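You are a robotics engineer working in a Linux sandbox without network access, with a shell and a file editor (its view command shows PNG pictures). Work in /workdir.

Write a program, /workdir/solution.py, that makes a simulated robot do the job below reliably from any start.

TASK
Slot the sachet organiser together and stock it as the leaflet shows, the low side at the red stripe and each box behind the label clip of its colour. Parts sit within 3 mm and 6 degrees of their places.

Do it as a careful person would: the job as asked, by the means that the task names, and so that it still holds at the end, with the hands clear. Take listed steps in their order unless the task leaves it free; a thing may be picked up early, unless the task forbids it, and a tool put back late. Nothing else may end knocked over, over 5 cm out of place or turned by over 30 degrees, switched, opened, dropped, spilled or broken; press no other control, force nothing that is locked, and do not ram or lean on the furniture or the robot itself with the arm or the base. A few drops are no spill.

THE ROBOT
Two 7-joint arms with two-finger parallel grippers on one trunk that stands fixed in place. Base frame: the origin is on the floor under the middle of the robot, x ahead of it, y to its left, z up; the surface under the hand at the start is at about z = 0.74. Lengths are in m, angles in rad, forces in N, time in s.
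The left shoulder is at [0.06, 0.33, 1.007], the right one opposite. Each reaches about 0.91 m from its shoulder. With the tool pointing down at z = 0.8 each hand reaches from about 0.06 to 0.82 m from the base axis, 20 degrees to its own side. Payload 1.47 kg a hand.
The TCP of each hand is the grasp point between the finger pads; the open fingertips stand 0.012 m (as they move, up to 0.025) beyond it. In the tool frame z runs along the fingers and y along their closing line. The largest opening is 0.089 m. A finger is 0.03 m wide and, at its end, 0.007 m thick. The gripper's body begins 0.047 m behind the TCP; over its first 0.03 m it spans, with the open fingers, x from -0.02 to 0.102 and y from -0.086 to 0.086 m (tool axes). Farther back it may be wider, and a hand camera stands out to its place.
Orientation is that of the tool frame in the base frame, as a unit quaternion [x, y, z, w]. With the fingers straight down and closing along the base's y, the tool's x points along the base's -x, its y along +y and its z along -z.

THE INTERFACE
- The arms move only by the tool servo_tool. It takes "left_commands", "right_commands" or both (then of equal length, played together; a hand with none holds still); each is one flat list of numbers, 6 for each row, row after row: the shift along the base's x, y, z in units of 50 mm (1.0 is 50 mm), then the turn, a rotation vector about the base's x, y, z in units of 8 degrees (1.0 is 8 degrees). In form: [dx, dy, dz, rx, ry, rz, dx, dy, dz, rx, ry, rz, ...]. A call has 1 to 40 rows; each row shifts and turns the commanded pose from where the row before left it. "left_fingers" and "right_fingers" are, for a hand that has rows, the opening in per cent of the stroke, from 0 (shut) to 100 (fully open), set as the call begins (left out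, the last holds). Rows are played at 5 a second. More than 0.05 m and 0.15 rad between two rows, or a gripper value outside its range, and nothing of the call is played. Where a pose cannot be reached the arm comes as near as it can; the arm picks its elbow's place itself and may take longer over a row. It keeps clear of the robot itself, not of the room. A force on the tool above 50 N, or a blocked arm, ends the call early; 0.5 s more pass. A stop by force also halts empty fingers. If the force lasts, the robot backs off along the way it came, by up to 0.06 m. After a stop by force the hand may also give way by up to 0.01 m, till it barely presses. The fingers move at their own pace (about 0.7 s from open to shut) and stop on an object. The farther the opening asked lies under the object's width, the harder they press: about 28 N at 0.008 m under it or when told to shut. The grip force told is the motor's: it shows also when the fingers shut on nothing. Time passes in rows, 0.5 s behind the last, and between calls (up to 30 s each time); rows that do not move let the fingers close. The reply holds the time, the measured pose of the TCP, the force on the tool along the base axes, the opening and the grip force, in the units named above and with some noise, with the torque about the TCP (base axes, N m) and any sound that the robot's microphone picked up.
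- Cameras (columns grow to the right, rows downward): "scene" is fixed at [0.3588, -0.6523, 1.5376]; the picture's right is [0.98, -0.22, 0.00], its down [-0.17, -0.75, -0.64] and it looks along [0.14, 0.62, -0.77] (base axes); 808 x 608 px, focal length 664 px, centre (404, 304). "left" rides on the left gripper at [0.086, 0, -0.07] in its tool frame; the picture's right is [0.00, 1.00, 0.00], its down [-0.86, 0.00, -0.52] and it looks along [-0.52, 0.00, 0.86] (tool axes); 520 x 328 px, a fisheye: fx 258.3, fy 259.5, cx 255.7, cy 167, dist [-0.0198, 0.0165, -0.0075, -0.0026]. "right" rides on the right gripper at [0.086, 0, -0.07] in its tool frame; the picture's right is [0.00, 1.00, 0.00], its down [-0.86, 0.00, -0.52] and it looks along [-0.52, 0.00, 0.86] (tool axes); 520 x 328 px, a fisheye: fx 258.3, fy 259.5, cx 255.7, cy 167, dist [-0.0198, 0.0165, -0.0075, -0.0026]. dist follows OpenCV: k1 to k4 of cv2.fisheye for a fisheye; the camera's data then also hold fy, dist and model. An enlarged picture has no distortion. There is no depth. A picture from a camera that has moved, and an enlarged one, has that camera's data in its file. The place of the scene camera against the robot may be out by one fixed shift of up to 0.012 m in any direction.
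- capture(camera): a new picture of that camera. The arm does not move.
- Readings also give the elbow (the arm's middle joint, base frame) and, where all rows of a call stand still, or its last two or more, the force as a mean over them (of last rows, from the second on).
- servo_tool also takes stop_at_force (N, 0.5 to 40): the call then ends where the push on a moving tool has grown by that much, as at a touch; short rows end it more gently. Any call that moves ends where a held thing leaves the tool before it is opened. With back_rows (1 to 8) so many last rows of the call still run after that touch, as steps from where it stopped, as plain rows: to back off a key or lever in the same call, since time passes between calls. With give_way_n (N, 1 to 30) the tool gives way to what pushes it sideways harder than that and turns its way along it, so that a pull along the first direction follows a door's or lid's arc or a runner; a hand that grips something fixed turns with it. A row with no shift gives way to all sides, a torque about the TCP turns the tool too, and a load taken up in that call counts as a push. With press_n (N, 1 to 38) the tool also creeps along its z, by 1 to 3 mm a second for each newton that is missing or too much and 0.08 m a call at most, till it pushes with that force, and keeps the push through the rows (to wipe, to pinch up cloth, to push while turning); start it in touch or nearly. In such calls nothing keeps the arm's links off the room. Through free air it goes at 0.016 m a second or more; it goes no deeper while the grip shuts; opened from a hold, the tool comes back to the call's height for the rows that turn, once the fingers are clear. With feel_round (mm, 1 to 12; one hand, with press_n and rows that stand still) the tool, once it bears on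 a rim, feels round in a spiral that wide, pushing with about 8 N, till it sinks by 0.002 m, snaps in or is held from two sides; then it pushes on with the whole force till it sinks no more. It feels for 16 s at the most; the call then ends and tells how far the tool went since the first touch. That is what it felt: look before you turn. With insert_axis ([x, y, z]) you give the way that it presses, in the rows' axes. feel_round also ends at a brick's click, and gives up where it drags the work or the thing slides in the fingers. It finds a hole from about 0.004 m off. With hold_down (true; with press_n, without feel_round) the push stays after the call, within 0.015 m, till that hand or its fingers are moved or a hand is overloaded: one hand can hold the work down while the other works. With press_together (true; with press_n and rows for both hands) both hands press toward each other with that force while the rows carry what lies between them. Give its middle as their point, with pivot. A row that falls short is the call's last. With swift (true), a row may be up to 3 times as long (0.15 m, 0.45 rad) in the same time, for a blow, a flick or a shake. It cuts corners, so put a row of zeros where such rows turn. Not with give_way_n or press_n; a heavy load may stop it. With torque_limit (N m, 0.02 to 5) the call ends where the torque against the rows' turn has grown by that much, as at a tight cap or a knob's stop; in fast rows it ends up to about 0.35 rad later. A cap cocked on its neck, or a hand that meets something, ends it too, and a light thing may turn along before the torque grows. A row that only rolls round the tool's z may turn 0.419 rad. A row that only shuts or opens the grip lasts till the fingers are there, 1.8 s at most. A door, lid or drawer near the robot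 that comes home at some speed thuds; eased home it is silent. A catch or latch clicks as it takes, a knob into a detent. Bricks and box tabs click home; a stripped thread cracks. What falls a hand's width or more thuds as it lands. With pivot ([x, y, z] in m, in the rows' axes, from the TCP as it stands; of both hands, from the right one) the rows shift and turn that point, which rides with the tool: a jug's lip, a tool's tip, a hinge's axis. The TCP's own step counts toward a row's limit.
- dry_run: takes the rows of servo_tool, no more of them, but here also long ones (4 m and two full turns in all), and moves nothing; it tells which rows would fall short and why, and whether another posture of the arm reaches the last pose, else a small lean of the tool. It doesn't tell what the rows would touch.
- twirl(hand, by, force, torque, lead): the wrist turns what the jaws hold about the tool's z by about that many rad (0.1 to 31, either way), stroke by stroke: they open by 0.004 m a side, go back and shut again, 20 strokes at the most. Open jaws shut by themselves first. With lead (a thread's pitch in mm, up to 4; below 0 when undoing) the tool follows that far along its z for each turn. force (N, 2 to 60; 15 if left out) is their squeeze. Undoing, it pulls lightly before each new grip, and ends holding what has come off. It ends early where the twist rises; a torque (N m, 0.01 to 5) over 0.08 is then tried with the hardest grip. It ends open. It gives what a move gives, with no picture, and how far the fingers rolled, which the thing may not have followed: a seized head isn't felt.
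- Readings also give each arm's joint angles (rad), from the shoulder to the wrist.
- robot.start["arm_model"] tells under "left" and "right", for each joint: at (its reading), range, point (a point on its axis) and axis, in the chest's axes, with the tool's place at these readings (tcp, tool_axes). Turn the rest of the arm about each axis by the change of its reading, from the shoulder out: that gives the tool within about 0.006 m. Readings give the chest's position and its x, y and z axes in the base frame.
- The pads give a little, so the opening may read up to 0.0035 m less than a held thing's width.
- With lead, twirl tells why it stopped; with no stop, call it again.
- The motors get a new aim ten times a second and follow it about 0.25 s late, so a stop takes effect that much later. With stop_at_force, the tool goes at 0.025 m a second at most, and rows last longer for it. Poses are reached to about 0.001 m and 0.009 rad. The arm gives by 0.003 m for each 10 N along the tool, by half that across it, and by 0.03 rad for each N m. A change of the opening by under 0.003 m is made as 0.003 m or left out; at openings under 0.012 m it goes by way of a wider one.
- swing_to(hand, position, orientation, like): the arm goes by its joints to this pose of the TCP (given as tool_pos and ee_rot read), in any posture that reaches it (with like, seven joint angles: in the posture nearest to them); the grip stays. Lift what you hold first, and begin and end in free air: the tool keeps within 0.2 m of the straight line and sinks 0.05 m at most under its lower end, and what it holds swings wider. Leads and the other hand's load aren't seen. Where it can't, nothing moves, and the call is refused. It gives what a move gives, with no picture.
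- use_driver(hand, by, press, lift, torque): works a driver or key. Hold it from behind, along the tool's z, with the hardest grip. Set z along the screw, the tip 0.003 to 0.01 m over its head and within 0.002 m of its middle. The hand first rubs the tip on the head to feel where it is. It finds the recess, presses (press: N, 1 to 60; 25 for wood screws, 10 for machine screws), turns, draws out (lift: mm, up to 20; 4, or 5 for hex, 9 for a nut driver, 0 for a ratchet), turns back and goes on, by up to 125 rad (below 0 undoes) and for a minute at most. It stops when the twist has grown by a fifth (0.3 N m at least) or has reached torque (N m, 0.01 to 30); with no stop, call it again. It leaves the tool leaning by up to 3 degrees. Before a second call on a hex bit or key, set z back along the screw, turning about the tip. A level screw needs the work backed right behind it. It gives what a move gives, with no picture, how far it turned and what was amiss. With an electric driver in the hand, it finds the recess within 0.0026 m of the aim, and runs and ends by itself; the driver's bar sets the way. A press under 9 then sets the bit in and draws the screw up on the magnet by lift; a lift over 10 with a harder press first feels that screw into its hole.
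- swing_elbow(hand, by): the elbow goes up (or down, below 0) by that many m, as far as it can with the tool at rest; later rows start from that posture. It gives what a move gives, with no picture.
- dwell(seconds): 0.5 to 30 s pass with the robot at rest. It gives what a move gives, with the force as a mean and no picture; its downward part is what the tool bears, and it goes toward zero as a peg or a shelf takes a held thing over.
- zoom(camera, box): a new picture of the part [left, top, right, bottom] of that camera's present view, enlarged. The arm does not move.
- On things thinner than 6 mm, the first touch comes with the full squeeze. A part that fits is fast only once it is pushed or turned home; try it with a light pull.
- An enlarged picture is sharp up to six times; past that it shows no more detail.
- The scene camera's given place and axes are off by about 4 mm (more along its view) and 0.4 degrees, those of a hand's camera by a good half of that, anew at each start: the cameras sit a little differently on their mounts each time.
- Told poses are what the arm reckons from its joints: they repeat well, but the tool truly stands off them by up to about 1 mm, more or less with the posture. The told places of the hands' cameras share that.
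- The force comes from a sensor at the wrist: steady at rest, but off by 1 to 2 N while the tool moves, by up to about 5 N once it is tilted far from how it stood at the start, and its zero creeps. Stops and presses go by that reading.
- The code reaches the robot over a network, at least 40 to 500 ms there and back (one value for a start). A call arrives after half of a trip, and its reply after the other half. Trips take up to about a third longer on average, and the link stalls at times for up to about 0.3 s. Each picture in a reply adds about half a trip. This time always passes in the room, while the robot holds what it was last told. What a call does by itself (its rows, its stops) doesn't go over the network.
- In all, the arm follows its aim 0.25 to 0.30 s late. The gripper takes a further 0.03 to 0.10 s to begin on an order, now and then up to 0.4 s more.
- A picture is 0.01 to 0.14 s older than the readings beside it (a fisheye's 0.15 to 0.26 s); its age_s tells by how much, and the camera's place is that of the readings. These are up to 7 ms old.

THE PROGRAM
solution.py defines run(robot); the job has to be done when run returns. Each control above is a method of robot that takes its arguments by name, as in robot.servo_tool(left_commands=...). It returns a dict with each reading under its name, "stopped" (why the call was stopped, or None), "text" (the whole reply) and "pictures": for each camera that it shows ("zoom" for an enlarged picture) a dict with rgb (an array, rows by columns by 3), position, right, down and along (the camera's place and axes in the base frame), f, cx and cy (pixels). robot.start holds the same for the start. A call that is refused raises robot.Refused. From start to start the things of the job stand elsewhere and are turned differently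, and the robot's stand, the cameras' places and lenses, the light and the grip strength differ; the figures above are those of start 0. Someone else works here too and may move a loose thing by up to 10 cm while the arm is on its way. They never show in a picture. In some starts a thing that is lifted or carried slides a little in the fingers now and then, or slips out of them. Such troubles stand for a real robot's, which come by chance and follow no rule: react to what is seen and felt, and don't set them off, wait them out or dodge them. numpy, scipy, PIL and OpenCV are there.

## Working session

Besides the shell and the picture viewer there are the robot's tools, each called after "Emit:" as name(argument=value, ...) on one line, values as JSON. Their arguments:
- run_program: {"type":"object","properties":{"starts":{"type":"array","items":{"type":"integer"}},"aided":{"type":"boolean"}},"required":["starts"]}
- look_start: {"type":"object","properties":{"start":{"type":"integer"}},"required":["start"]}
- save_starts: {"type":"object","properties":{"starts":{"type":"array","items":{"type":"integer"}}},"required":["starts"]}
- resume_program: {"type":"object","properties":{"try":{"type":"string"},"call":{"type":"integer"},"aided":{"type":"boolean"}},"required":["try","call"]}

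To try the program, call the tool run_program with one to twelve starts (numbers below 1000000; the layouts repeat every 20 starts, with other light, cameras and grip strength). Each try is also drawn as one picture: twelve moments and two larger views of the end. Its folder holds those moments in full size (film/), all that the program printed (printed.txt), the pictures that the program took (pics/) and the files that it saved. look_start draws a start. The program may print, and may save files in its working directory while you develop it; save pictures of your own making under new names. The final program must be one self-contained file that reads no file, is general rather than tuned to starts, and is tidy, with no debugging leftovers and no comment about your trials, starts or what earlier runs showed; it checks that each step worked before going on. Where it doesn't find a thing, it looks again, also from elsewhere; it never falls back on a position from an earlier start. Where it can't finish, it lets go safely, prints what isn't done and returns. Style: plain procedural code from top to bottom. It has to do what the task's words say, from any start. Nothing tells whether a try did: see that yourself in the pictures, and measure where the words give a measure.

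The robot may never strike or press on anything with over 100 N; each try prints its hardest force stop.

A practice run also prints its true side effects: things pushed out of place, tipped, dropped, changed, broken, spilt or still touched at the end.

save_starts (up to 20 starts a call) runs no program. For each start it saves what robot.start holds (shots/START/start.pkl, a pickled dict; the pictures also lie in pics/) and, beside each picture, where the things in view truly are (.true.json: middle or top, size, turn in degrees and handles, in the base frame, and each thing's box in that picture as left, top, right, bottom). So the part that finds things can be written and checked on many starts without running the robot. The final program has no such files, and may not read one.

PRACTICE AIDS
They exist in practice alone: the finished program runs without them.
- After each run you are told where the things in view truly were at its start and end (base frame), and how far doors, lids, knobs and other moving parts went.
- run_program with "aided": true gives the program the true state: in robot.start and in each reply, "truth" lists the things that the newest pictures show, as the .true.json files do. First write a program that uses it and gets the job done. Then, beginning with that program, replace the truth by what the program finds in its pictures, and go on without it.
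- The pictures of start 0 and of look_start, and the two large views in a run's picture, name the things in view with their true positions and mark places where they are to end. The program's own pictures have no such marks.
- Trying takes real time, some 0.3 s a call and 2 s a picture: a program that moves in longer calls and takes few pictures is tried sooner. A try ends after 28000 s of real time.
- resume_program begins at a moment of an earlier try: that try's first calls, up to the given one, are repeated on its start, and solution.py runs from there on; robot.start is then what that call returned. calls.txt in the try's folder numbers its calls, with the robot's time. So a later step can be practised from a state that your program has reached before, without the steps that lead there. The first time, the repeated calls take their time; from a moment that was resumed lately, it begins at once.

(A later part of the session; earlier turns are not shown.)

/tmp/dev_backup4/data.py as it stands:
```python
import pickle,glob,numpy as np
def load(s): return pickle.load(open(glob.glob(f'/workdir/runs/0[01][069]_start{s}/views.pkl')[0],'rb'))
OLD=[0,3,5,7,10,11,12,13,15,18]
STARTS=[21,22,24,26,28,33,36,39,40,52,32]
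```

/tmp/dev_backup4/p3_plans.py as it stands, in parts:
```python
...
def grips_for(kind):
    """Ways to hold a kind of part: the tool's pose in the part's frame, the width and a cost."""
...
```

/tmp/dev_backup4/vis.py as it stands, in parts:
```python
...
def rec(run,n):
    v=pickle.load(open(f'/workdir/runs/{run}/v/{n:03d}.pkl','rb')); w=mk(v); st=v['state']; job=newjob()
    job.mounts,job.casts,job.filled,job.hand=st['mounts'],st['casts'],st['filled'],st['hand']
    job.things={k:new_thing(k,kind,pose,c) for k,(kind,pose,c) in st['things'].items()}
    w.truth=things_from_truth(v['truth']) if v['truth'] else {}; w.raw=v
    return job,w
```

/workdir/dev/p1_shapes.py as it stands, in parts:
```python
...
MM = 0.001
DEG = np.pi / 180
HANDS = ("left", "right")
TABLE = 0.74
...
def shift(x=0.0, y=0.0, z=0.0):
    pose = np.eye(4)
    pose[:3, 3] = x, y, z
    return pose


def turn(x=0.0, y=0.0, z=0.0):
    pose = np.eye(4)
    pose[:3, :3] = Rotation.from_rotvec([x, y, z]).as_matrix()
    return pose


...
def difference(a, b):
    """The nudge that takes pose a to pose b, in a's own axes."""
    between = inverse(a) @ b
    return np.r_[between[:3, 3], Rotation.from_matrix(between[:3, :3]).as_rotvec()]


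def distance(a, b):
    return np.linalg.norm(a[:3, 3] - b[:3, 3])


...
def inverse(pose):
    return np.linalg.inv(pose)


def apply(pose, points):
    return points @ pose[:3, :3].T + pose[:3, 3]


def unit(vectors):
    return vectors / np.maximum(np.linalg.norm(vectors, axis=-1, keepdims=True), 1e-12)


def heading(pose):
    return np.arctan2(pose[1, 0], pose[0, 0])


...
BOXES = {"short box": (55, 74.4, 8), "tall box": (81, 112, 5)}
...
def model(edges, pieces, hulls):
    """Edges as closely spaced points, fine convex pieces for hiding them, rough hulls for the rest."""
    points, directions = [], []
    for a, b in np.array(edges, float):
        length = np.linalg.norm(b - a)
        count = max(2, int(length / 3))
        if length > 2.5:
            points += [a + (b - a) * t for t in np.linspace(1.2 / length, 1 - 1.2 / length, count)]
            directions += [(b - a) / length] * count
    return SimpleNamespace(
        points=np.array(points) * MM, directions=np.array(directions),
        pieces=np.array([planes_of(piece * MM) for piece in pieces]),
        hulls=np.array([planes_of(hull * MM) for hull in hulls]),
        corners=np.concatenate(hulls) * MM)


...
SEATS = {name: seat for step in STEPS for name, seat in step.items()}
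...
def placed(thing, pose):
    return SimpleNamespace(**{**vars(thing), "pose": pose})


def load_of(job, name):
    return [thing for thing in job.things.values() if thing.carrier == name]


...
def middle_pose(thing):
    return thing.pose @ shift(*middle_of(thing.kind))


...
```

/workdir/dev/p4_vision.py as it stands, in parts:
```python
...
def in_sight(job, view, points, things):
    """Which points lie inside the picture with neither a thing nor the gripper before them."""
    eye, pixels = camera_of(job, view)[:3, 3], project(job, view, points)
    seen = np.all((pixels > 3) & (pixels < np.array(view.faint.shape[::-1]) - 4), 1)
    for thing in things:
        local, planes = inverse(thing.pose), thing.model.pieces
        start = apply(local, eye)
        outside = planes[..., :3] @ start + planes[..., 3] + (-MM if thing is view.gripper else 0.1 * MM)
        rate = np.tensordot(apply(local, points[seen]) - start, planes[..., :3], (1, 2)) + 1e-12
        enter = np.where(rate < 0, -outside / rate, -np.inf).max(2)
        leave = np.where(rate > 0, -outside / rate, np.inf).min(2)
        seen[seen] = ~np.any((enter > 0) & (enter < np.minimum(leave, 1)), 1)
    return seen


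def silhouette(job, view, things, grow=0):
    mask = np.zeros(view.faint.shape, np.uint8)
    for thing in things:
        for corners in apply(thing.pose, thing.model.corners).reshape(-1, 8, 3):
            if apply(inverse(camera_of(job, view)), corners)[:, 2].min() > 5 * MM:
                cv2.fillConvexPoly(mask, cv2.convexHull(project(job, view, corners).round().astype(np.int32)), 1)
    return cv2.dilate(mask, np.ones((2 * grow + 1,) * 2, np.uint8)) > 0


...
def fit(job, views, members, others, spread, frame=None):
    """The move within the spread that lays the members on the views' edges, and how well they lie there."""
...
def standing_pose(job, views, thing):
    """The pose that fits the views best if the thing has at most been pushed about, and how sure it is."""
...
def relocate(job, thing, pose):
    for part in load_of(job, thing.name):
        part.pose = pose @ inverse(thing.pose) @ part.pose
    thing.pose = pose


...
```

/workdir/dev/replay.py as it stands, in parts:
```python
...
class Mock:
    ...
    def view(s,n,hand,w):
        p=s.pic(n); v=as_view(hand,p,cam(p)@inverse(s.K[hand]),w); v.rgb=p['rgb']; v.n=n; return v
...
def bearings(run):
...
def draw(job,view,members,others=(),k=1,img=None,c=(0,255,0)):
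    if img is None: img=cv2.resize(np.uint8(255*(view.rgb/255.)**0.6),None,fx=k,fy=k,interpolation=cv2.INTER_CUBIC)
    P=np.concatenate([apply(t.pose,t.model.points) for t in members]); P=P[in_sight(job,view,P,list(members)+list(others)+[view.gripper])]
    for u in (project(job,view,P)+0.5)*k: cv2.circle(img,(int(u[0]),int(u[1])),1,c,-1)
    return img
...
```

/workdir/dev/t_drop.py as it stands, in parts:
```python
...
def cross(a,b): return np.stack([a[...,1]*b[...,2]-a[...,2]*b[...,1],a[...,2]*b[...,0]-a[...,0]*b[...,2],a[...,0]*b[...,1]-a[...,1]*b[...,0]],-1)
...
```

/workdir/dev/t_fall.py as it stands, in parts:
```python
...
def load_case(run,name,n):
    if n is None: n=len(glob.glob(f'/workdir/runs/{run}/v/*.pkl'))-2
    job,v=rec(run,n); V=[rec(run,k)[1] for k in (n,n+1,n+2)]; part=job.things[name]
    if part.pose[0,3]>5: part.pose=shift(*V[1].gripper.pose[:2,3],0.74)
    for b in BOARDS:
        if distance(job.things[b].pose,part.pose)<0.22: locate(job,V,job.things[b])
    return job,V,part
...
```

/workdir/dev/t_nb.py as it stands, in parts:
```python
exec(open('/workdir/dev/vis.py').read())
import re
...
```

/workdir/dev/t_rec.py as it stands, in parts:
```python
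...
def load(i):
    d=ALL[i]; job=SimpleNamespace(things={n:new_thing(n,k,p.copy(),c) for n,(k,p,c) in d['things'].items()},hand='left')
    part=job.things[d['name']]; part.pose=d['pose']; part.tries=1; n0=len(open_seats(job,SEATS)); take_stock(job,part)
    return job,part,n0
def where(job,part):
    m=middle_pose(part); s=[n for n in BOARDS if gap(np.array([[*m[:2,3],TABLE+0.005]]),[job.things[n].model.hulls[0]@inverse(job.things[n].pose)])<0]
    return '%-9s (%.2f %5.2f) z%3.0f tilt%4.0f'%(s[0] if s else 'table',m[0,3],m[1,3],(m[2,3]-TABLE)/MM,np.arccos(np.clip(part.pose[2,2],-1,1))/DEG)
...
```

```bash
cd /workdir; cat > /tmp/an.py <<'E'
import sys; sys.argv=sys.argv[:1]; __name__='x'
exec(open('/workdir/dev/replay.py').read())
job=bearings('027_start214'); R=job.robot; T=job.things; B=T['base']
def seat(n,part=None): p=T[part or n]; p.pose=B.pose@SEATS[n]; p.carrier='base'
for i in range(4): seat(f'slot {i+1}',f'wall {i+1}')
for n in SEATS:
    if n in T and n not in('pink box','green box'): seat(n)
box=T['pink box']; ims=[]
box0=box.pose.copy()
for pick,sights in ((422,(427,429,433,435)),(454,(459,461,465,467))):
    for hand in HANDS:
        pass
    hand='left'
    v=R.view(pick,hand,0.08)
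    if pick==454: box.pose=v.gripper.pose@shift(z=0.09+0.09); box.pose=shift(*box.pose[:2,3],TABLE)@turn(z=heading(v.gripper.pose)+np.pi/2)
    box.carrier=None
    m,pose=standing_pose(job,[v],box); box.pose=pose
    rel=inverse(pose)@v.gripper.pose@shift(z=0.09)
    g=min(grips_for('short box'),key=lambda g:np.linalg.norm(difference(g.pose,rel)*[1,1,1,.05,.05,.05]))
    print(pick,'merit %.2f'%m,pose[:3,3].round(4),'grip',(g.pose[:3,3]/MM).round(1),'lean %.0f'%(np.arcsin(g.pose[2,0])/DEG),'diff',(difference(g.pose,rel)/([MM]*3+[DEG]*3)).round(1))
    ims.append(draw(job,v,[box]))
    for n in sights:
        v=R.view(n,hand,0.051); box.carrier=hand; box.pose=v.gripper.pose@inverse(g.pose)
        b0=B.pose.copy(); m,pose=standing_pose(job,[v],B); relocate(job,B,pose)
        ch,sup=fit(job,[v],[box],[],np.array([8*MM,2*MM,8*MM,DEG,6*DEG,DEG]),v.gripper.pose)
        loc=lambda P:(apply(inverse(B.pose),P[:3,3])/MM).round(1)
        print(' ',n,'base merit %.2f'%m,(pose[:3,3]/MM).round(1),'held',loc(box.pose),'fit',loc(ch@box.pose),'sup %.2f'%sup,(difference(v.gripper.pose,ch@v.gripper.pose)/([MM]*3+[DEG]*3)).round(1))
        if n in (429,435,461,467): ims.append(draw(job,v,load_of(job,'base')+[B],[box],img=draw(job,v,[box]),c=(255,255,0)))
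tile=np.vstack([np.hstack(ims[:3]),np.hstack(ims[3:])]); Image.fromarray(tile).save('/workdir/pics/t.png')
E
OMP_NUM_THREADS=1 python3 /tmp/an.py
```

```text
422 merit 0.62 [0.437  0.2744 0.74  ] grip [ -0.  -11.9  89.1] lean -10 diff [ -5.4  -0.1 -32.   -0.   -0.   -0.1]
  427 base merit 0.50 [581.4  48.  740. ] held [ 72.1 -27.7 160.8] fit [ 71.6 -31.9 158.2] sup 0.76 [ 0.4  0.3  2.1 -0.1  2.6  0.3]
  429 base merit 0.48 [581.2  48.8 740. ] held [ 71.2 -27.  102.4] fit [ 71.6 -31.3  99.7] sup 0.76 [0.2 0.4 2.2 0.6 2.8 0.8]
  433 base merit 0.49 [580.9  48.6 740. ] held [ 71.6 -28.7 157.5] fit [ 71.3 -32.9 155. ] sup 0.74 [0.4 0.4 2.  0.1 2.7 0.5]
  435 base merit 0.48 [581.1  49.  740. ] held [ 72.1 -27.5 101.4] fit [ 72.6 -31.9  98.8] sup 0.76 [0.3 0.2 2.1 0.5 2.9 0.7]
454 merit 0.60 [0.4806 0.2038 0.74  ] grip [-0.   3.9 89.1] lean 10 diff [  3.2  -0.8 -32.4  -0.    0.   -0.1]
  459 base merit 0.46 [580.8  49.3 740. ] held [ 69.6 -35.8 160.5] fit [ 68.  -30.6 161.6] sup 0.79 [ 8.9  0.7  0.4  1.3 -2.4  1. ]
  461 base merit 0.39 [580.8  48.5 740. ] held [ 72.7 -37.3 100.9] fit [ 70.1 -32.  102.1] sup 0.79 [ 9.   0.1  0.4  1.6 -2.3  1.2]
  465 base merit 0.46 [580.9  49.  740. ] held [ 72.3 -36.5 157.1] fit [ 70.8 -31.4 158. ] sup 0.80 [ 8.8 -0.1  0.5  0.8 -2.4  0.7]
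  467 base merit 0.37 [580.7  49.  740. ] held [ 71.5 -36.8 101.7] fit [ 68.8 -31.3 103. ] sup 0.79 [ 9.   0.4  0.3  1.8 -2.2  1.5]
```

View /workdir/pics/t.png

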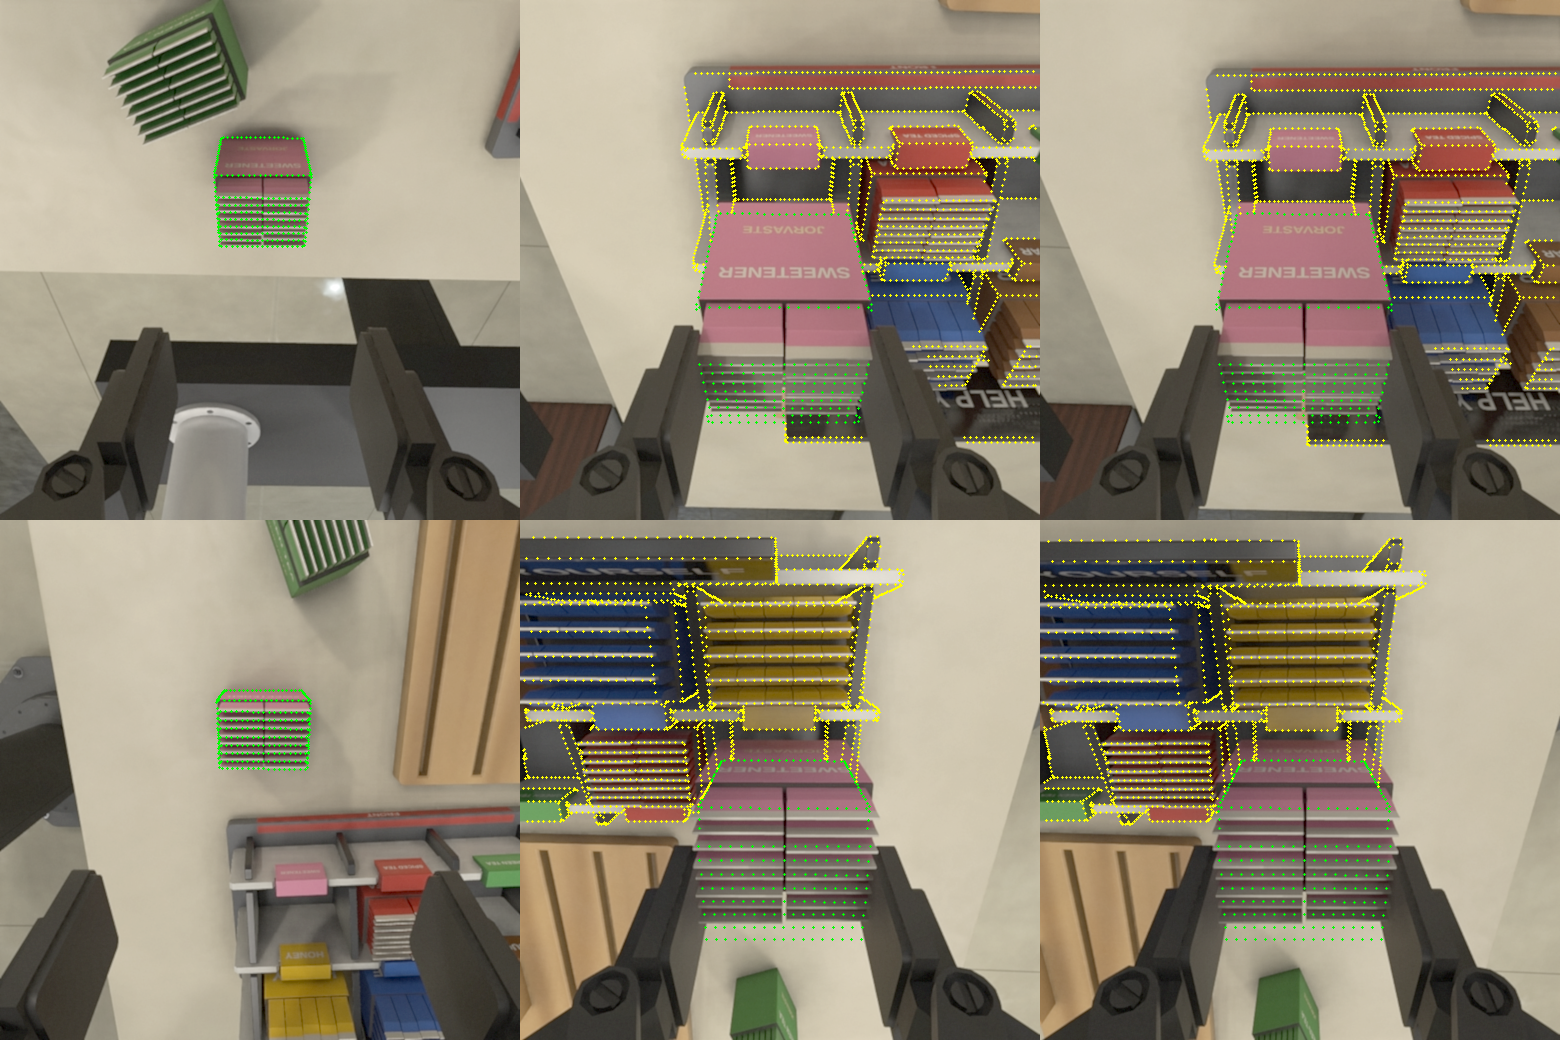

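```bash
cd /workdir; cat /tmp/ed.py; cp -r dev /tmp/dev_backup5; python3 - <<'E'
exec(open('/tmp/ed.py').read())
E
cat > /tmp/e1.py <<'E'
import re
p='/workdir/dev/p4_vision.py'; s=open(p).read()
a=s.index('    for thing in things:\n        local, planes = inverse(thing.pose)'); b=s.index('def silhouette')
s=s[:a]+'''    for thing in things:
        local, planes = inverse(thing.pose), thing.model.pieces
        start, middle = apply(local, eye), thing.model.corners.mean(0)
        rays = apply(local, points) - start
        behind = seen & (np.linalg.norm(np.cross(unit(rays), middle - start), axis=1) < thing.model.radius)
        outside = (planes[..., :3] @ start + planes[..., 3])[..., None] + (-MM if thing is view.gripper else 0.1 * MM)
        rate = planes[..., :3] @ rays[behind].T + 1e-12
        enter = np.where(rate < 0, -outside / rate, -np.inf).max(1)
        leave = np.where(rate > 0, -outside / rate, np.inf).min(1)
        seen[behind] = ~np.any((enter > 0) & (enter < np.minimum(leave, 1)), 0)
    return seen


'''+s[b:]
open(p,'w').write(s)
p='/workdir/dev/p1_shapes.py'; s=open(p).read()
s=s.replace('''    return SimpleNamespace(
        points=np.array(points) * MM, directions=np.array(directions),''','''    corners = np.concatenate(hulls) * MM
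    return SimpleNamespace(
        points=np.array(points) * MM, directions=np.array(directions),''').replace('''        corners=np.concatenate(hulls) * MM)''','''        corners=corners, radius=np.linalg.norm(corners - corners.mean(0), axis=1).max() + 2 * MM)''')
open(p,'w').write(s)
E
python3 /tmp/e1.py; rm /tmp/bear_027_start214.pkl; OMP_NUM_THREADS=1 python3 dev/replay.py 027_start214 | cut -c1-400
```

```text
def sub(path,old,new,count=1):
    s=open(path).read(); assert old in s,(path,old); open(path,'w').write(s.replace(old,new,count))
def between(path,a,b,new):
    s=open(path).read(); i=s.index(a); j=s.index(b,i) if b else len(s); open(path,'w').write(s[:i]+new+s[j:])
P1,P2,P3,P4,P4B,P5=('/workdir/dev/'+n+'.py' for n in 'p1_shapes p2_arms p3_plans p4_vision p4b_fallen p5_job'.split())
{'left': array([-0.97, -1.14, -0.63,  0.1 , -0.15, -0.11]), 'right': array([ 4.47, -0.36,  0.43,  0.05, -0.19, -0.13])}
base [-0.2  0.2 -0. ]; low rail [-0.2  0.5  0. ]; medium rail [-0.3  0.4  0. ]; tall rail [-0.3  0.3  0. ]; green clip [-0.3  0.1  0. ]; green box [0.5 0.2 0. ]; red clip [-1.2 -0.2  0. ]; red box [ 0.3 -0.9  0. ]; pink clip [-0.9  0.   0. ]; pink box [0.3 0.8 0. ]; brown clip [-1.1  0.2  0. ]; brown box [-0. -2.  0.];          9059568 function calls (9059101 primitive calls) in 46.884 seconds

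   Ordered by: internal time
   List reduced from 719 to 14 due to restriction <14>

   ncalls  tottime  percall  cumtime  percall filename:lineno(function)
     2160   18.240    0.008   18.240    0.008 {filter2D}
   319063    4.863    0.000    4.863    0.000 {method 'reduce' of 'numpy.ufunc' objects}
       86    4.072    0.047    6.442    0.075 <string>:970(best_nudge)
     1893    2.882    0.002    9.229    0.005 <string>:837(in_sight)
     1893    1.681    0.001   14.045    0.007 <string>:935(edge_profiles)
     7835    1.483    0.000    1.483    0.000 {remap}
   176994    1.335    0.000    1.335    0.000 <string>:66(apply)
    31229    1.032    0.000    1.950    0.000 <string>:828(project)
     6302    0.939    0.000    0.945    0.000 {built-in method numpy.array}
    38618    0.791    0.000    0.791    0.000 {method 'take' of 'numpy.ndarray' objects}
       56    0.663    0.012   20.150    0.360 <string>:913(best_places)
   272065    0.647    0.000    0.647    0.000 {method 'astype' of 'numpy.ndarray' objects}
```

```bash
cd /workdir; cat > dev/t_hand.py <<'E'
exec(open('/workdir/dev/vis.py').read())
import glob
def truth_of(raw,part):
    c=[x for x in (raw['truth'] or []) if TRUE_NAMES.get(x['name'],x['name'].replace(' label',''))==part.name or (part.kind=='wall' and 'wall' in x['name'])]
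    m=middle_pose(part)[:3,3]
    return min(c,key=lambda x:np.linalg.norm(x['centre']-m)) if c else None
out=[]
for run in sys.argv[2:]:
    for f in sorted(glob.glob(f'/workdir/runs/{run}/v/*.pkl')):
        raw=pickle.load(open(f,'rb')); held=[k for k,v in raw['state']['things'].items() if v[2]==raw['hand']]
        if not held: continue
        n=int(f[-7:-4]); job,v=rec(run,n); part=job.things[held[0]]; tool=v.gripper.pose
        if distance(part.pose,tool)>0.15 or v.opening<0.003: continue
        t0=time.time()
        c0,s0=fit(job,[v],[part],[],np.array([.5*MM,.5*MM,.5*MM,.2*DEG,.2*DEG,.2*DEG]),tool)
        ch,s=fit(job,[v],[part],[],np.array([8*MM,1*MM,12*MM,.4*DEG,8*DEG,.4*DEG]),tool)
        d=difference(tool,ch@tool)/([MM]*3+[DEG]*3); t=truth_of(raw,part); new=placed(part,ch@part.pose)
        e=lambda p:((np.array(t['centre'])-middle_pose(p)[:3,3])@tool[:3,:3]/MM) if t else np.full(3,np.nan)
        tilt=lambda p:np.arccos(min(p.pose[2,2],1))/DEG
        print('%-13s %3d %-11s s0 %.2f s %.2f d %5.1f %5.1f %5.1f|%5.1f  nomerr %5.1f %5.1f  fiterr %5.1f %5.1f  tilt nom %.1f fit %.1f true %s  %.1fs'%(run,n,part.name,s0,s,*d[:3],d[4],*e(part)[[0,2]],*e(new)[[0,2]],tilt(part),tilt(new),t['tilt'] if t else '',time.time()-t0),flush=True)
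E
export OMP_NUM_THREADS=1; (python3 dev/t_hand.py x 024_start146 021_start123 021_start127 > /tmp/a.txt 2>&1 & python3 dev/t_hand.py x 021_start134 020_start122 019_start104 020_start125 > /tmp/b.txt 2>&1; wait); cat /tmp/a.txt /tmp/b.txt > /tmp/hand.txt; wc -l /tmp/hand.txt; grep 024_ /tmp/hand.txt | cut -c15-; tail -3 /tmp/b.txt
```

```text
316 /tmp/hand.txt
 23 wall 1      s0 0.83 s 0.84 d   0.3   0.1  -1.5| -0.3  nomerr   0.4  -0.5  fiterr   0.3   1.0  tilt nom 10.1 fit 10.0 true 10  0.0s
 24 wall 1      s0 0.76 s 0.90 d   3.1   0.1   4.9|  7.1  nomerr   0.6  -0.5  fiterr  -6.6  -4.8  tilt nom 3.7 fit 5.7 true 4  0.0s
 26 wall 2      s0 0.66 s 0.70 d   0.1   0.1  -0.4| -0.0  nomerr  -0.2  -0.4  fiterr  -0.2   0.1  tilt nom 0.1 fit 0.1 true 0  0.0s
 27 wall 2      s0 0.75 s 0.75 d  -0.8  -0.0  -0.1| -1.0  nomerr   1.3  -0.0  fiterr   2.5   0.1  tilt nom 0.1 fit 1.1 true 0  0.0s
 29 wall 3      s0 0.53 s 0.53 d   0.5  -0.0   0.2|  0.1  nomerr   0.4  -0.1  fiterr  -0.1  -0.3  tilt nom 0.3 fit 0.2 true 0  0.0s
 30 wall 3      s0 0.52 s 0.51 d  -1.1  -0.2  -1.2| -2.2  nomerr   0.4  -0.2  fiterr   2.2   1.1  tilt nom 0.3 fit 1.9 true 0  0.0s
 32 wall 4      s0 0.47 s 0.47 d  -0.2   0.4   0.2|  0.0  nomerr   0.2  -0.2  fiterr   0.4  -0.4  tilt nom 0.2 fit 0.0 true 0  0.0s
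 33 wall 4      s0 0.58 s 0.56 d  -1.6  -0.2  -0.7| -2.1  nomerr  -0.2   0.3  fiterr   2.0   1.1  tilt nom 0.3 fit 2.0 true 0  0.0s
 38 tall rail   s0 0.41 s 0.81 d  -0.3   0.8  -1.2| -0.5  nomerr  -0.3  -0.0  fiterr   0.3   1.2  tilt nom 0.2 fit 0.6 true 0  0.0s
 39 tall rail   s0 0.45 s 0.82 d  -0.5   0.6  -2.1| -0.9  nomerr  -1.2   0.3  fiterr  -0.1   2.4  tilt nom 0.2 fit 1.0 true 0  0.0s
 44 medium rail s0 0.64 s 0.55 d  -1.8   1.1   2.5|  0.4  nomerr   0.9   1.0  fiterr   2.5  -1.5  tilt nom 0.2 fit 0.5 true 0  0.0s
 45 medium rail s0 0.54 s 0.56 d  -1.1   0.8   1.5|  0.8  nomerr   0.5  -0.3  fiterr   1.1  -1.9  tilt nom 0.2 fit 0.9 true 0  0.0s
 50 low rail    s0 0.59 s 0.77 d  -0.2   0.5  -0.9| -1.1  nomerr   1.4  -0.0  fiterr   1.9   0.9  tilt nom 0.2 fit 1.1 true 1  0.0s
 51 low rail    s0 0.58 s 0.76 d  -0.3   0.6  -0.5| -1.0  nomerr   0.3   0.4  fiterr   1.0   0.9  tilt nom 0.3 fit 1.2 true 0  0.0s
 58 blue clip   s0 0.66 s 0.71 d   0.5   0.6  -2.7| -0.2  nomerr   nan   nan  fiterr   nan   nan  tilt nom 0.2 fit 0.4 true   0.0s
 59 blue clip   s0 0.64 s 0.68 d  -0.2   0.3  -2.0| -0.3  nomerr   nan   nan  fiterr   nan   nan  tilt nom 0.2 fit 0.1 true   0.0s
 61 green clip  s0 0.23 s 0.63 d   8.9   0.2 -13.5| -4.5  nomerr  -0.2  -1.3  fiterr  -7.8  12.3  tilt nom 4.0 fit 1.1 true 4  0.0s
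 62 green clip  s0 0.00 s 0.64 d   8.3  -0.0 -12.2| -4.5  nomerr  -0.4  -0.8  fiterr  -7.3  11.4  tilt nom 2.2 fit 2.6 true 2  0.0s
 64 red clip    s0 0.70 s 0.79 d   0.5  -0.6   0.1|  0.3  nomerr   1.1  -0.1  fiterr   0.5  -0.2  tilt nom 0.3 fit 0.5 true 0  0.0s
 65 red clip    s0 0.67 s 0.71 d   0.9  -0.6  -0.2|  0.5  nomerr   1.3  -0.4  fiterr   0.3  -0.2  tilt nom 0.4 fit 0.3 true 1  0.0s
 67 brown clip  s0 0.71 s 0.77 d   1.1  -0.2  -3.4| -0.0  nomerr   0.5  -0.5  fiterr  -0.6   2.9  tilt nom 0.1 fit 0.1 true 0  0.0s
 68 brown clip  s0 0.73 s 0.80 d  -1.0   0.7  -0.2|  0.3  nomerr  -0.7  -0.4  fiterr   0.2  -0.2  tilt nom 0.1 fit 0.4 true 0  0.0s
 70 pink clip   s0 0.00 s 0.62 d   7.2  -0.1 -12.0| -4.1  nomerr  -0.8  -0.2  fiterr  -6.7  11.8  tilt nom 0.0 fit 4.1 true 0  0.0s
 71 pink clip   s0 0.66 s 0.74 d  -0.1  -0.4  -1.6|  0.5  nomerr  -0.5   0.6  fiterr  -0.5   2.2  tilt nom 0.0 fit 0.5 true 0  0.0s
 73 yellow clip s0 0.82 s 0.81 d   1.5   0.1  -3.2| -0.7  nomerr   nan   nan  fiterr   nan   nan  tilt nom 0.0 fit 0.7 true   0.0s
 74 yellow clip s0 0.70 s 0.80 d   1.2   0.4  -2.2| -0.7  nomerr   nan   nan  fiterr   nan   nan  tilt nom 0.0 fit 0.7 true   0.0s
 79 header      s0 0.51 s 0.45 d  -1.8   0.3  12.1|-10.4  nomerr   nan   nan  fiterr   nan   nan  tilt nom 0.1 fit 10.3 true   0.0s
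 80 header      s0 0.45 s 0.49 d  -2.9   1.2  12.3| -9.3  nomerr   nan   nan  fiterr   nan   nan  tilt nom 0.0 fit 9.3 true   0.0s
 85 brown box   s0 0.54 s 0.85 d  -2.1  -0.3   0.9|  0.6  nomerr   0.5   0.3  fiterr   2.0  -0.8  tilt nom 4.0 fit 4.4 true 4  0.0s
 86 brown box   s0 0.48 s 0.86 d  -1.9  -0.5   1.0|  0.6  nomerr   1.0   0.2  fiterr   2.3  -1.0  tilt nom 2.1 fit 2.5 true 2  0.0s
 88 blue box    s0 0.70 s 0.76 d  -3.7  -0.6   1.3|  1.6  nomerr   nan   nan  fiterr   nan   nan  tilt nom 0.3 fit 1.9 true   0.0s
 89 blue box    s0 0.70 s 0.76 d  -2.6  -0.5   0.8|  1.6  nomerr   nan   nan  fiterr   nan   nan  tilt nom 0.3 fit 1.3 true   0.0s
 91 yellow box  s0 0.64 s 0.75 d  -2.5  -0.3   2.3|  1.8  nomerr   nan   nan  fiterr   nan   nan  tilt nom 0.1 fit 1.9 true   0.0s
 92 yellow box  s0 0.65 s 0.76 d  -2.7  -0.1   2.1|  1.9  nomerr   nan   nan  fiterr   nan   nan  tilt nom 0.0 fit 1.9 true   0.0s
101 red box     s0 0.59 s 0.81 d  -1.5   0.6   0.4|  0.6  nomerr   0.8   0.1  fiterr   1.8  -0.4  tilt nom 4.1 fit 4.3 true 4  0.0s
102 red box     s0 0.48 s 0.80 d  -1.6  -0.2   0.2|  0.7  nomerr   0.5   0.2  fiterr   1.5  -0.2  tilt nom 0.0 fit 0.7 true 0  0.0s
104 green box   s0 0.56 s 0.77 d  -1.0  -1.0  -0.2|  0.9  nomerr   0.3  -0.8  fiterr   0.5  -0.4  tilt nom 6.3 fit 5.8 true 6  0.0s
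105 green box   s0 0.71 s 0.79 d  -1.1  -0.6  -0.2|  0.9  nomerr   0.1  -0.4  fiterr   0.5  -0.0  tilt nom 2.0 fit 1.7 true 2  0.0s
107 pink box    s0 0.41 s 0.70 d  -1.0  -0.5  -0.2|  0.4  nomerr   0.3  -0.5  fiterr   0.9  -0.4  tilt nom 0.3 fit 0.8 true 0  0.0s
108 pink box    s0 0.48 s 0.70 d  -1.2  -0.5   0.8|  0.6  nomerr   0.7   0.5  fiterr   1.5  -0.3  tilt nom 0.4 fit 0.5 true 1  0.0s
020_start125  242 yellow box  s0 0.15 s 0.54 d  -1.7  -0.7   1.3|  9.6  nomerr   nan   nan  fiterr   nan   nan  tilt nom 0.3 fit 9.5 true   0.0s
020_start125  243 yellow box  s0 0.14 s 0.54 d  -1.2  -0.6   1.8|  9.2  nomerr   nan   nan  fiterr   nan   nan  tilt nom 0.4 fit 9.1 true   0.0s
020_start125  244 yellow box  s0 0.14 s 0.55 d  -1.5  -0.8   1.0|  9.5  nomerr   nan   nan  fiterr   nan   nan  tilt nom 0.4 fit 9.3 true   0.0s
```

```bash
cd /workdir; python3 - <<'E'
s=open('dev/t_hand.py').read()
s=s.replace("if distance(part.pose,tool)>0.15","if part.kind not in BOXES or distance(part.pose,tool)>0.15")
a=s.index("        print('%-13s")
s=s[:a]+'''        k=1 if abs(tool[:3,1]@part.pose[:3,0])>0.7 else 0; sg=np.sign(tool[:3,0]@part.pose[:3,k]); dd=difference(part.pose,new.pose)
        u=part.pose[:3,k]*sg; ee=lambda p:((np.array(t['centre'])-middle_pose(p)[:3,3])@u/MM) if t else np.nan
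        print('%-13s %3d %-11s %s lean %3.0f s0 %.2f s %.2f bottom %5.1f z %5.1f rot %5.1f  mid nomerr %5.1f fiterr %5.1f  tilt nom %.1f fit %.1f true %s'%(run,n,part.name,'xy'[k],np.arcsin(tool[:3,0]@part.pose[:3,2])/DEG,s0,s,dd[k]*sg/MM,dd[2]/MM,d[4],ee(part),ee(new),tilt(part),tilt(new),t['tilt'] if t else ''),flush=True)
'''
open('dev/t_hand2.py','w').write(s)
E
export OMP_NUM_THREADS=1; python3 dev/t_hand2.py x 024_start146 021_start123 021_start127 021_start134 020_start122 019_start104 019_start103 017_start72 017_start79 2>&1 | cut -c5- | awk 'NR%2==0'
```

```text
start146   86 brown box   y lean  20 s0 0.48 s 0.86 bottom  -0.3 z  -1.6 rot   0.6  mid nomerr   1.0 fiterr   1.9  tilt nom 2.1 fit 2.5 true 2
start146   89 blue box    y lean -10 s0 0.70 s 0.76 bottom   0.5 z  -0.4 rot   1.6  mid nomerr   nan fiterr   nan  tilt nom 0.3 fit 1.3 true 
start146   92 yellow box  y lean   0 s0 0.65 s 0.76 bottom   0.8 z  -2.3 rot   1.9  mid nomerr   nan fiterr   nan  tilt nom 0.0 fit 1.9 true 
start146  102 red box     y lean  10 s0 0.48 s 0.80 bottom  -0.5 z  -0.5 rot   0.7  mid nomerr   0.5 fiterr   1.4  tilt nom 0.0 fit 0.7 true 0
start146  105 green box   y lean -20 s0 0.71 s 0.79 bottom   0.3 z   0.5 rot   0.9  mid nomerr   0.2 fiterr   0.5  tilt nom 2.0 fit 1.7 true 2
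start146  108 pink box    y lean -10 s0 0.48 s 0.70 bottom  -0.5 z  -0.7 rot   0.6  mid nomerr   0.6 fiterr   1.5  tilt nom 0.4 fit 0.5 true 1
start123   85 brown box   y lean -10 s0 0.49 s 0.61 bottom   0.3 z  -2.0 rot   2.5  mid nomerr   1.6 fiterr   3.7  tilt nom 0.2 fit 2.3 true 0
start123   88 blue box    y lean   0 s0 0.34 s 0.72 bottom  -1.0 z  -5.8 rot  -1.9  mid nomerr   nan fiterr   nan  tilt nom 0.3 fit 1.9 true 
start123   91 yellow box  y lean   0 s0 0.70 s 0.81 bottom   1.7 z  -0.6 rot   0.7  mid nomerr   nan fiterr   nan  tilt nom 0.2 fit 0.6 true 
start123  101 pink box    y lean  20 s0 0.35 s 0.79 bottom  -1.7 z  -0.2 rot   0.5  mid nomerr  -2.5 fiterr  -0.5  tilt nom 0.2 fit 0.4 true 0
start123  111 green box   y lean  -0 s0 0.44 s 0.85 bottom   1.0 z   1.0 rot   0.6  mid nomerr  -0.7 fiterr  -1.3  tilt nom 0.3 fit 0.6 true 1
start123  114 red box     y lean -10 s0 0.46 s 0.60 bottom   0.3 z  -1.4 rot   0.7  mid nomerr   1.8 fiterr   1.9  tilt nom 0.2 fit 0.7 true 0
start127  105 blue box    y lean -10 s0 0.64 s 0.72 bottom  -0.4 z  -2.0 rot   2.1  mid nomerr   nan fiterr   nan  tilt nom 0.1 fit 2.2 true 
start127  108 brown box   y lean   0 s0 0.64 s 0.65 bottom   0.3 z  -1.1 rot   0.3  mid nomerr   0.8 fiterr   0.7  tilt nom 0.1 fit 0.2 true 0
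start127  111 yellow box  y lean   0 s0 0.64 s 0.81 bottom   0.0 z  -2.3 rot   1.7  mid nomerr   nan fiterr   nan  tilt nom 0.3 fit 1.8 true 
start127  121 red box     y lean -10 s0 0.53 s 0.80 bottom  -0.7 z  -2.7 rot   3.1  mid nomerr   0.8 fiterr   3.5  tilt nom 0.1 fit 3.2 true 0
start127  124 green box   y lean -10 s0 0.53 s 0.81 bottom  -0.3 z  -1.0 rot   0.7  mid nomerr   0.1 fiterr   0.8  tilt nom 0.2 fit 0.9 true 0
start127  128 pink box    y lean -10 s0 0.45 s 0.76 bottom   0.8 z  -0.7 rot   0.6  mid nomerr   1.3 fiterr   0.9  tilt nom 0.1 fit 0.5 true 0
start134   84 brown box   y lean -10 s0 0.61 s 0.73 bottom  -3.4 z  -1.1 rot  -0.0  mid nomerr  -0.5 fiterr   2.9  tilt nom 2.3 fit 2.1 true 3
start134   87 blue box    y lean   0 s0 0.56 s 0.58 bottom  -0.8 z  -0.2 rot   0.9  mid nomerr   nan fiterr   nan  tilt nom 0.2 fit 0.7 true 
start134   90 yellow box  y lean   0 s0 0.66 s 0.79 bottom   0.0 z  -0.6 rot   0.9  mid nomerr   nan fiterr   nan  tilt nom 0.3 fit 0.8 true 
start134  100 red box     y lean -10 s0 0.46 s 0.77 bottom   4.4 z   5.0 rot   0.2  mid nomerr   1.4 fiterr  -2.9  tilt nom 0.1 fit 0.2 true 0
start134  103 pink box    y lean -10 s0 0.51 s 0.72 bottom  -0.0 z  -0.6 rot   1.1  mid nomerr   0.7 fiterr   1.4  tilt nom 0.3 fit 0.8 true 0
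start134  106 green box   y lean -10 s0 0.55 s 0.76 bottom   0.1 z   0.6 rot   0.7  mid nomerr   0.2 fiterr   0.6  tilt nom 0.2 fit 0.5 true 0
start122   77 yellow box  y lean  -0 s0 0.74 s 0.82 bottom   0.5 z  -1.3 rot   1.1  mid nomerr   nan fiterr   nan  tilt nom 0.3 fit 1.3 true 
start122   80 blue box    y lean  -0 s0 0.72 s 0.61 bottom   0.8 z  -2.9 rot   1.6  mid nomerr   nan fiterr   nan  tilt nom 0.1 fit 1.4 true 
start122   83 brown box   y lean   0 s0 0.63 s 0.71 bottom  -0.7 z  -2.8 rot   1.0  mid nomerr   0.7 fiterr   2.3  tilt nom 0.3 fit 0.7 true 0
start122   89 red box     y lean -10 s0 0.54 s 0.67 bottom  -0.1 z  -2.7 rot   2.7  mid nomerr   0.6 fiterr   2.5  tilt nom 0.2 fit 2.9 true 0
start122   92 pink box    y lean -10 s0 0.36 s 0.60 bottom   1.0 z  -1.3 rot   0.5  mid nomerr   1.9 fiterr   1.2  tilt nom 0.1 fit 0.5 true 0
start122   95 green box   y lean -10 s0 0.57 s 0.78 bottom  -0.3 z  -0.0 rot   0.2  mid nomerr  -1.0 fiterr  -0.6  tilt nom 0.2 fit 0.5 true 0
start104  161 yellow box  y lean   0 s0 0.69 s 0.79 bottom  -0.3 z  -1.4 rot   1.3  mid nomerr   nan fiterr   nan  tilt nom 0.2 fit 1.2 true 
start104  164 brown box   y lean -10 s0 0.48 s 0.77 bottom   0.0 z  -2.5 rot   2.3  mid nomerr   0.8 fiterr   2.9  tilt nom 0.3 fit 2.1 true 0
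start104  166 brown box   y lean -10 s0 0.29 s 0.69 bottom -12.1 z  -1.6 rot  -7.7  mid nomerr  -2.6 fiterr   2.1  tilt nom 0.1 fit 7.5 true 8
start104  168 brown box   y lean -10 s0 0.25 s 0.71 bottom -13.2 z  -1.5 rot  -8.4  mid nomerr  -2.8 fiterr   2.1  tilt nom 0.1 fit 8.4 true 9
start104  172 brown box   y lean -10 s0 0.36 s 0.70 bottom   6.2 z  -4.2 rot   6.8  mid nomerr   2.6 fiterr   3.0  tilt nom 0.3 fit 6.9 true 5
start104  174 brown box   y lean -10 s0 0.47 s 0.75 bottom   4.4 z  -4.6 rot   5.6  mid nomerr   2.0 fiterr   3.0  tilt nom 0.5 fit 5.1 true 3
start104  177 brown box   y lean -10 s0 0.56 s 0.74 bottom  -1.0 z  -2.1 rot   1.8  mid nomerr  -0.0 fiterr   2.7  tilt nom 0.2 fit 1.9 true 0
start104  179 brown box   y lean -10 s0 0.24 s 0.69 bottom -12.0 z  -2.1 rot  -6.5  mid nomerr  -3.8 fiterr   1.8  tilt nom 0.3 fit 6.8 true 8
start104  183 brown box   y lean -10 s0 0.43 s 0.75 bottom  -1.5 z  -2.7 rot   2.0  mid nomerr  -0.5 fiterr   2.8  tilt nom 0.0 fit 2.1 true 0
start104  185 brown box   y lean -10 s0 0.26 s 0.73 bottom -13.1 z  -1.9 rot  -6.8  mid nomerr  -4.2 fiterr   2.2  tilt nom 0.2 fit 7.1 true 8
start104  187 brown box   y lean -10 s0 0.16 s 0.58 bottom -13.3 z   0.4 rot  -7.3  mid nomerr  -4.2 fiterr   2.0  tilt nom 0.2 fit 7.4 true 9
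start104  191 brown box   y lean -10 s0 0.55 s 0.76 bottom  -0.2 z  -2.4 rot   2.0  mid nomerr  -0.2 fiterr   2.0  tilt nom 0.2 fit 2.2 true 0
start104  193 brown box   y lean -10 s0 0.19 s 0.72 bottom -15.9 z  -0.6 rot  -9.3  mid nomerr  -5.4 fiterr   1.5  tilt nom 0.3 fit 9.6 true 10
start104  195 brown box   y lean -10 s0 0.13 s 0.60 bottom -14.1 z  -3.9 rot  -6.9  mid nomerr  -5.1 fiterr   2.3  tilt nom 0.5 fit 6.8 true 10
start104  198 green box   y lean -10 s0 0.44 s 0.78 bottom   0.8 z  -0.2 rot   0.8  mid nomerr   0.8 fiterr   0.5  tilt nom 4.0 fit 4.8 true 4
start104  249 pink box    y lean  -0 s0 0.45 s 0.87 bottom  -1.1 z   0.7 rot  -0.2  mid nomerr  -1.2 fiterr  -0.2  tilt nom 0.1 fit 0.3 true 0
start104  251 pink box    y lean  -0 s0 0.48 s 0.85 bottom  -1.3 z   0.8 rot  -0.2  mid nomerr  -0.9 fiterr   0.3  tilt nom 0.1 fit 0.3 true 0
start104  254 pink box    y lean  -0 s0 0.49 s 0.87 bottom   1.3 z   0.5 rot   0.0  mid nomerr   1.2 fiterr  -0.1  tilt nom 0.2 fit 0.2 true 0
start104  256 pink box    y lean  -0 s0 0.72 s 0.84 bottom   1.0 z   0.6 rot  -0.4  mid nomerr   0.6 fiterr  -0.7  tilt nom 0.2 fit 0.4 true 0
start104  259 pink box    y lean   0 s0 0.44 s 0.83 bottom   1.8 z  -4.2 rot   2.0  mid nomerr   0.5 fiterr  -0.0  tilt nom 0.3 fit 2.2 true 2
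start104  261 pink box    y lean   0 s0 0.52 s 0.84 bottom   1.2 z  -3.3 rot   1.3  mid nomerr  -0.1 fiterr  -0.5  tilt nom 0.0 fit 1.3 true 2
start104  264 pink box    y lean  -0 s0 0.54 s 0.84 bottom   2.4 z  -2.1 rot   1.7  mid nomerr   1.2 fiterr  -0.1  tilt nom 0.3 fit 1.9 true 2
start104  266 pink box    y lean  -0 s0 0.49 s 0.86 bottom   1.6 z  -1.2 rot   1.0  mid nomerr   0.1 fiterr  -0.8  tilt nom 0.1 fit 1.0 true 1
start104  269 pink box    y lean  -0 s0 0.64 s 0.86 bottom   0.2 z   0.3 rot  -0.1  mid nomerr   0.1 fiterr  -0.2  tilt nom 0.1 fit 0.1 true 0
start104  271 pink box    y lean  -0 s0 0.45 s 0.85 bottom  -0.4 z   0.4 rot  -0.4  mid nomerr  -0.3 fiterr  -0.2  tilt nom 0.1 fit 0.5 true 0
start104  274 pink box    y lean  -0 s0 0.39 s 0.85 bottom   1.7 z   0.2 rot  -0.0  mid nomerr   1.0 fiterr  -0.7  tilt nom 0.3 fit 0.2 true 0
start104  276 pink box    y lean   0 s0 0.44 s 0.84 bottom   1.2 z   0.5 rot  -0.2  mid nomerr   1.5 fiterr   0.1  tilt nom 0.4 fit 0.2 true 0
start103  150 brown box   y lean -10 s0 0.49 s 0.69 bottom  -1.2 z  -1.4 rot   1.9  mid nomerr  -0.1 fiterr   2.9  tilt nom 0.1 fit 2.0 true 0
start103  160 yellow box  y lean  10 s0 0.39 s 0.81 bottom  -1.9 z  -4.2 rot   0.7  mid nomerr   nan fiterr   nan  tilt nom 0.3 fit 0.7 true 
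start103  163 pink box    y lean  20 s0 0.36 s 0.84 bottom   1.1 z   0.2 rot   0.4  mid nomerr   0.5 fiterr  -0.3  tilt nom 0.1 fit 0.4 true 0
start103  166 red box     y lean -10 s0 0.46 s 0.70 bottom  -1.7 z  -1.0 rot   0.5  mid nomerr  -0.8 fiterr   1.2  tilt nom 0.0 fit 1.1 true 0
start103  210 green box   y lean  10 s0 0.37 s 0.80 bottom  -0.9 z  -0.3 rot   0.3  mid nomerr  -1.8 fiterr  -0.7  tilt nom 0.0 fit 0.4 true 0
start72    80 blue box    y lean  -0 s0 0.67 s 0.76 bottom  -0.3 z  -2.0 rot   1.5  mid nomerr   nan fiterr   nan  tilt nom 0.1 fit 1.4 true 
start72    83 brown box   y lean  -0 s0 0.64 s 0.70 bottom  -0.3 z  -2.9 rot   1.4  mid nomerr   1.3 fiterr   2.9  tilt nom 0.2 fit 1.2 true 0
start72    86 yellow box  y lean  -0 s0 0.67 s 0.74 bottom   1.1 z  -1.9 rot   1.4  mid nomerr   nan fiterr   nan  tilt nom 0.2 fit 1.3 true 
start72    92 red box     y lean  10 s0 0.43 s 0.82 bottom  -1.3 z  -3.1 rot   1.5  mid nomerr  -1.1 fiterr   1.1  tilt nom 0.3 fit 1.8 true 1
start72    95 green box   y lean  20 s0 0.58 s 0.87 bottom  -0.1 z   1.7 rot   0.5  mid nomerr  -1.0 fiterr  -0.6  tilt nom 0.3 fit 0.7 true 0
start72    98 pink box    y lean  10 s0 0.64 s 0.87 bottom  -0.3 z  -0.9 rot   0.7  mid nomerr  -0.7 fiterr   0.1  tilt nom 0.3 fit 0.9 true 0
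start79    78 blue box    y lean -20 s0 0.59 s 0.75 bottom  -0.1 z  -1.1 rot   2.1  mid nomerr   nan fiterr   nan  tilt nom 0.1 fit 2.0 true 
start79    81 yellow box  y lean  -0 s0 0.67 s 0.78 bottom  -0.3 z  -1.9 rot   1.5  mid nomerr   nan fiterr   nan  tilt nom 0.2 fit 1.3 true 
start79    84 brown box   y lean  -0 s0 0.61 s 0.70 bottom  -0.8 z  -2.1 rot   1.3  mid nomerr   0.4 fiterr   2.4  tilt nom 0.2 fit 1.1 true 0
start79    92 green box   y lean  10 s0 0.38 s 0.76 bottom   0.1 z   0.4 rot   0.6  mid nomerr   0.0 fiterr   0.3  tilt nom 0.1 fit 0.7 true 0
start79    95 red box     y lean -10 s0 0.47 s 0.60 bottom  -1.0 z  -0.4 rot   0.7  mid nomerr  -0.7 fiterr   0.8  tilt nom 0.3 fit 0.6 true 0
start79    98 pink box    y lean -10 s0 0.47 s 0.62 bottom  -0.6 z   0.7 rot   0.2  mid nomerr  -0.7 fiterr   0.0  tilt nom 0.1 fit 0.3 true 0
```

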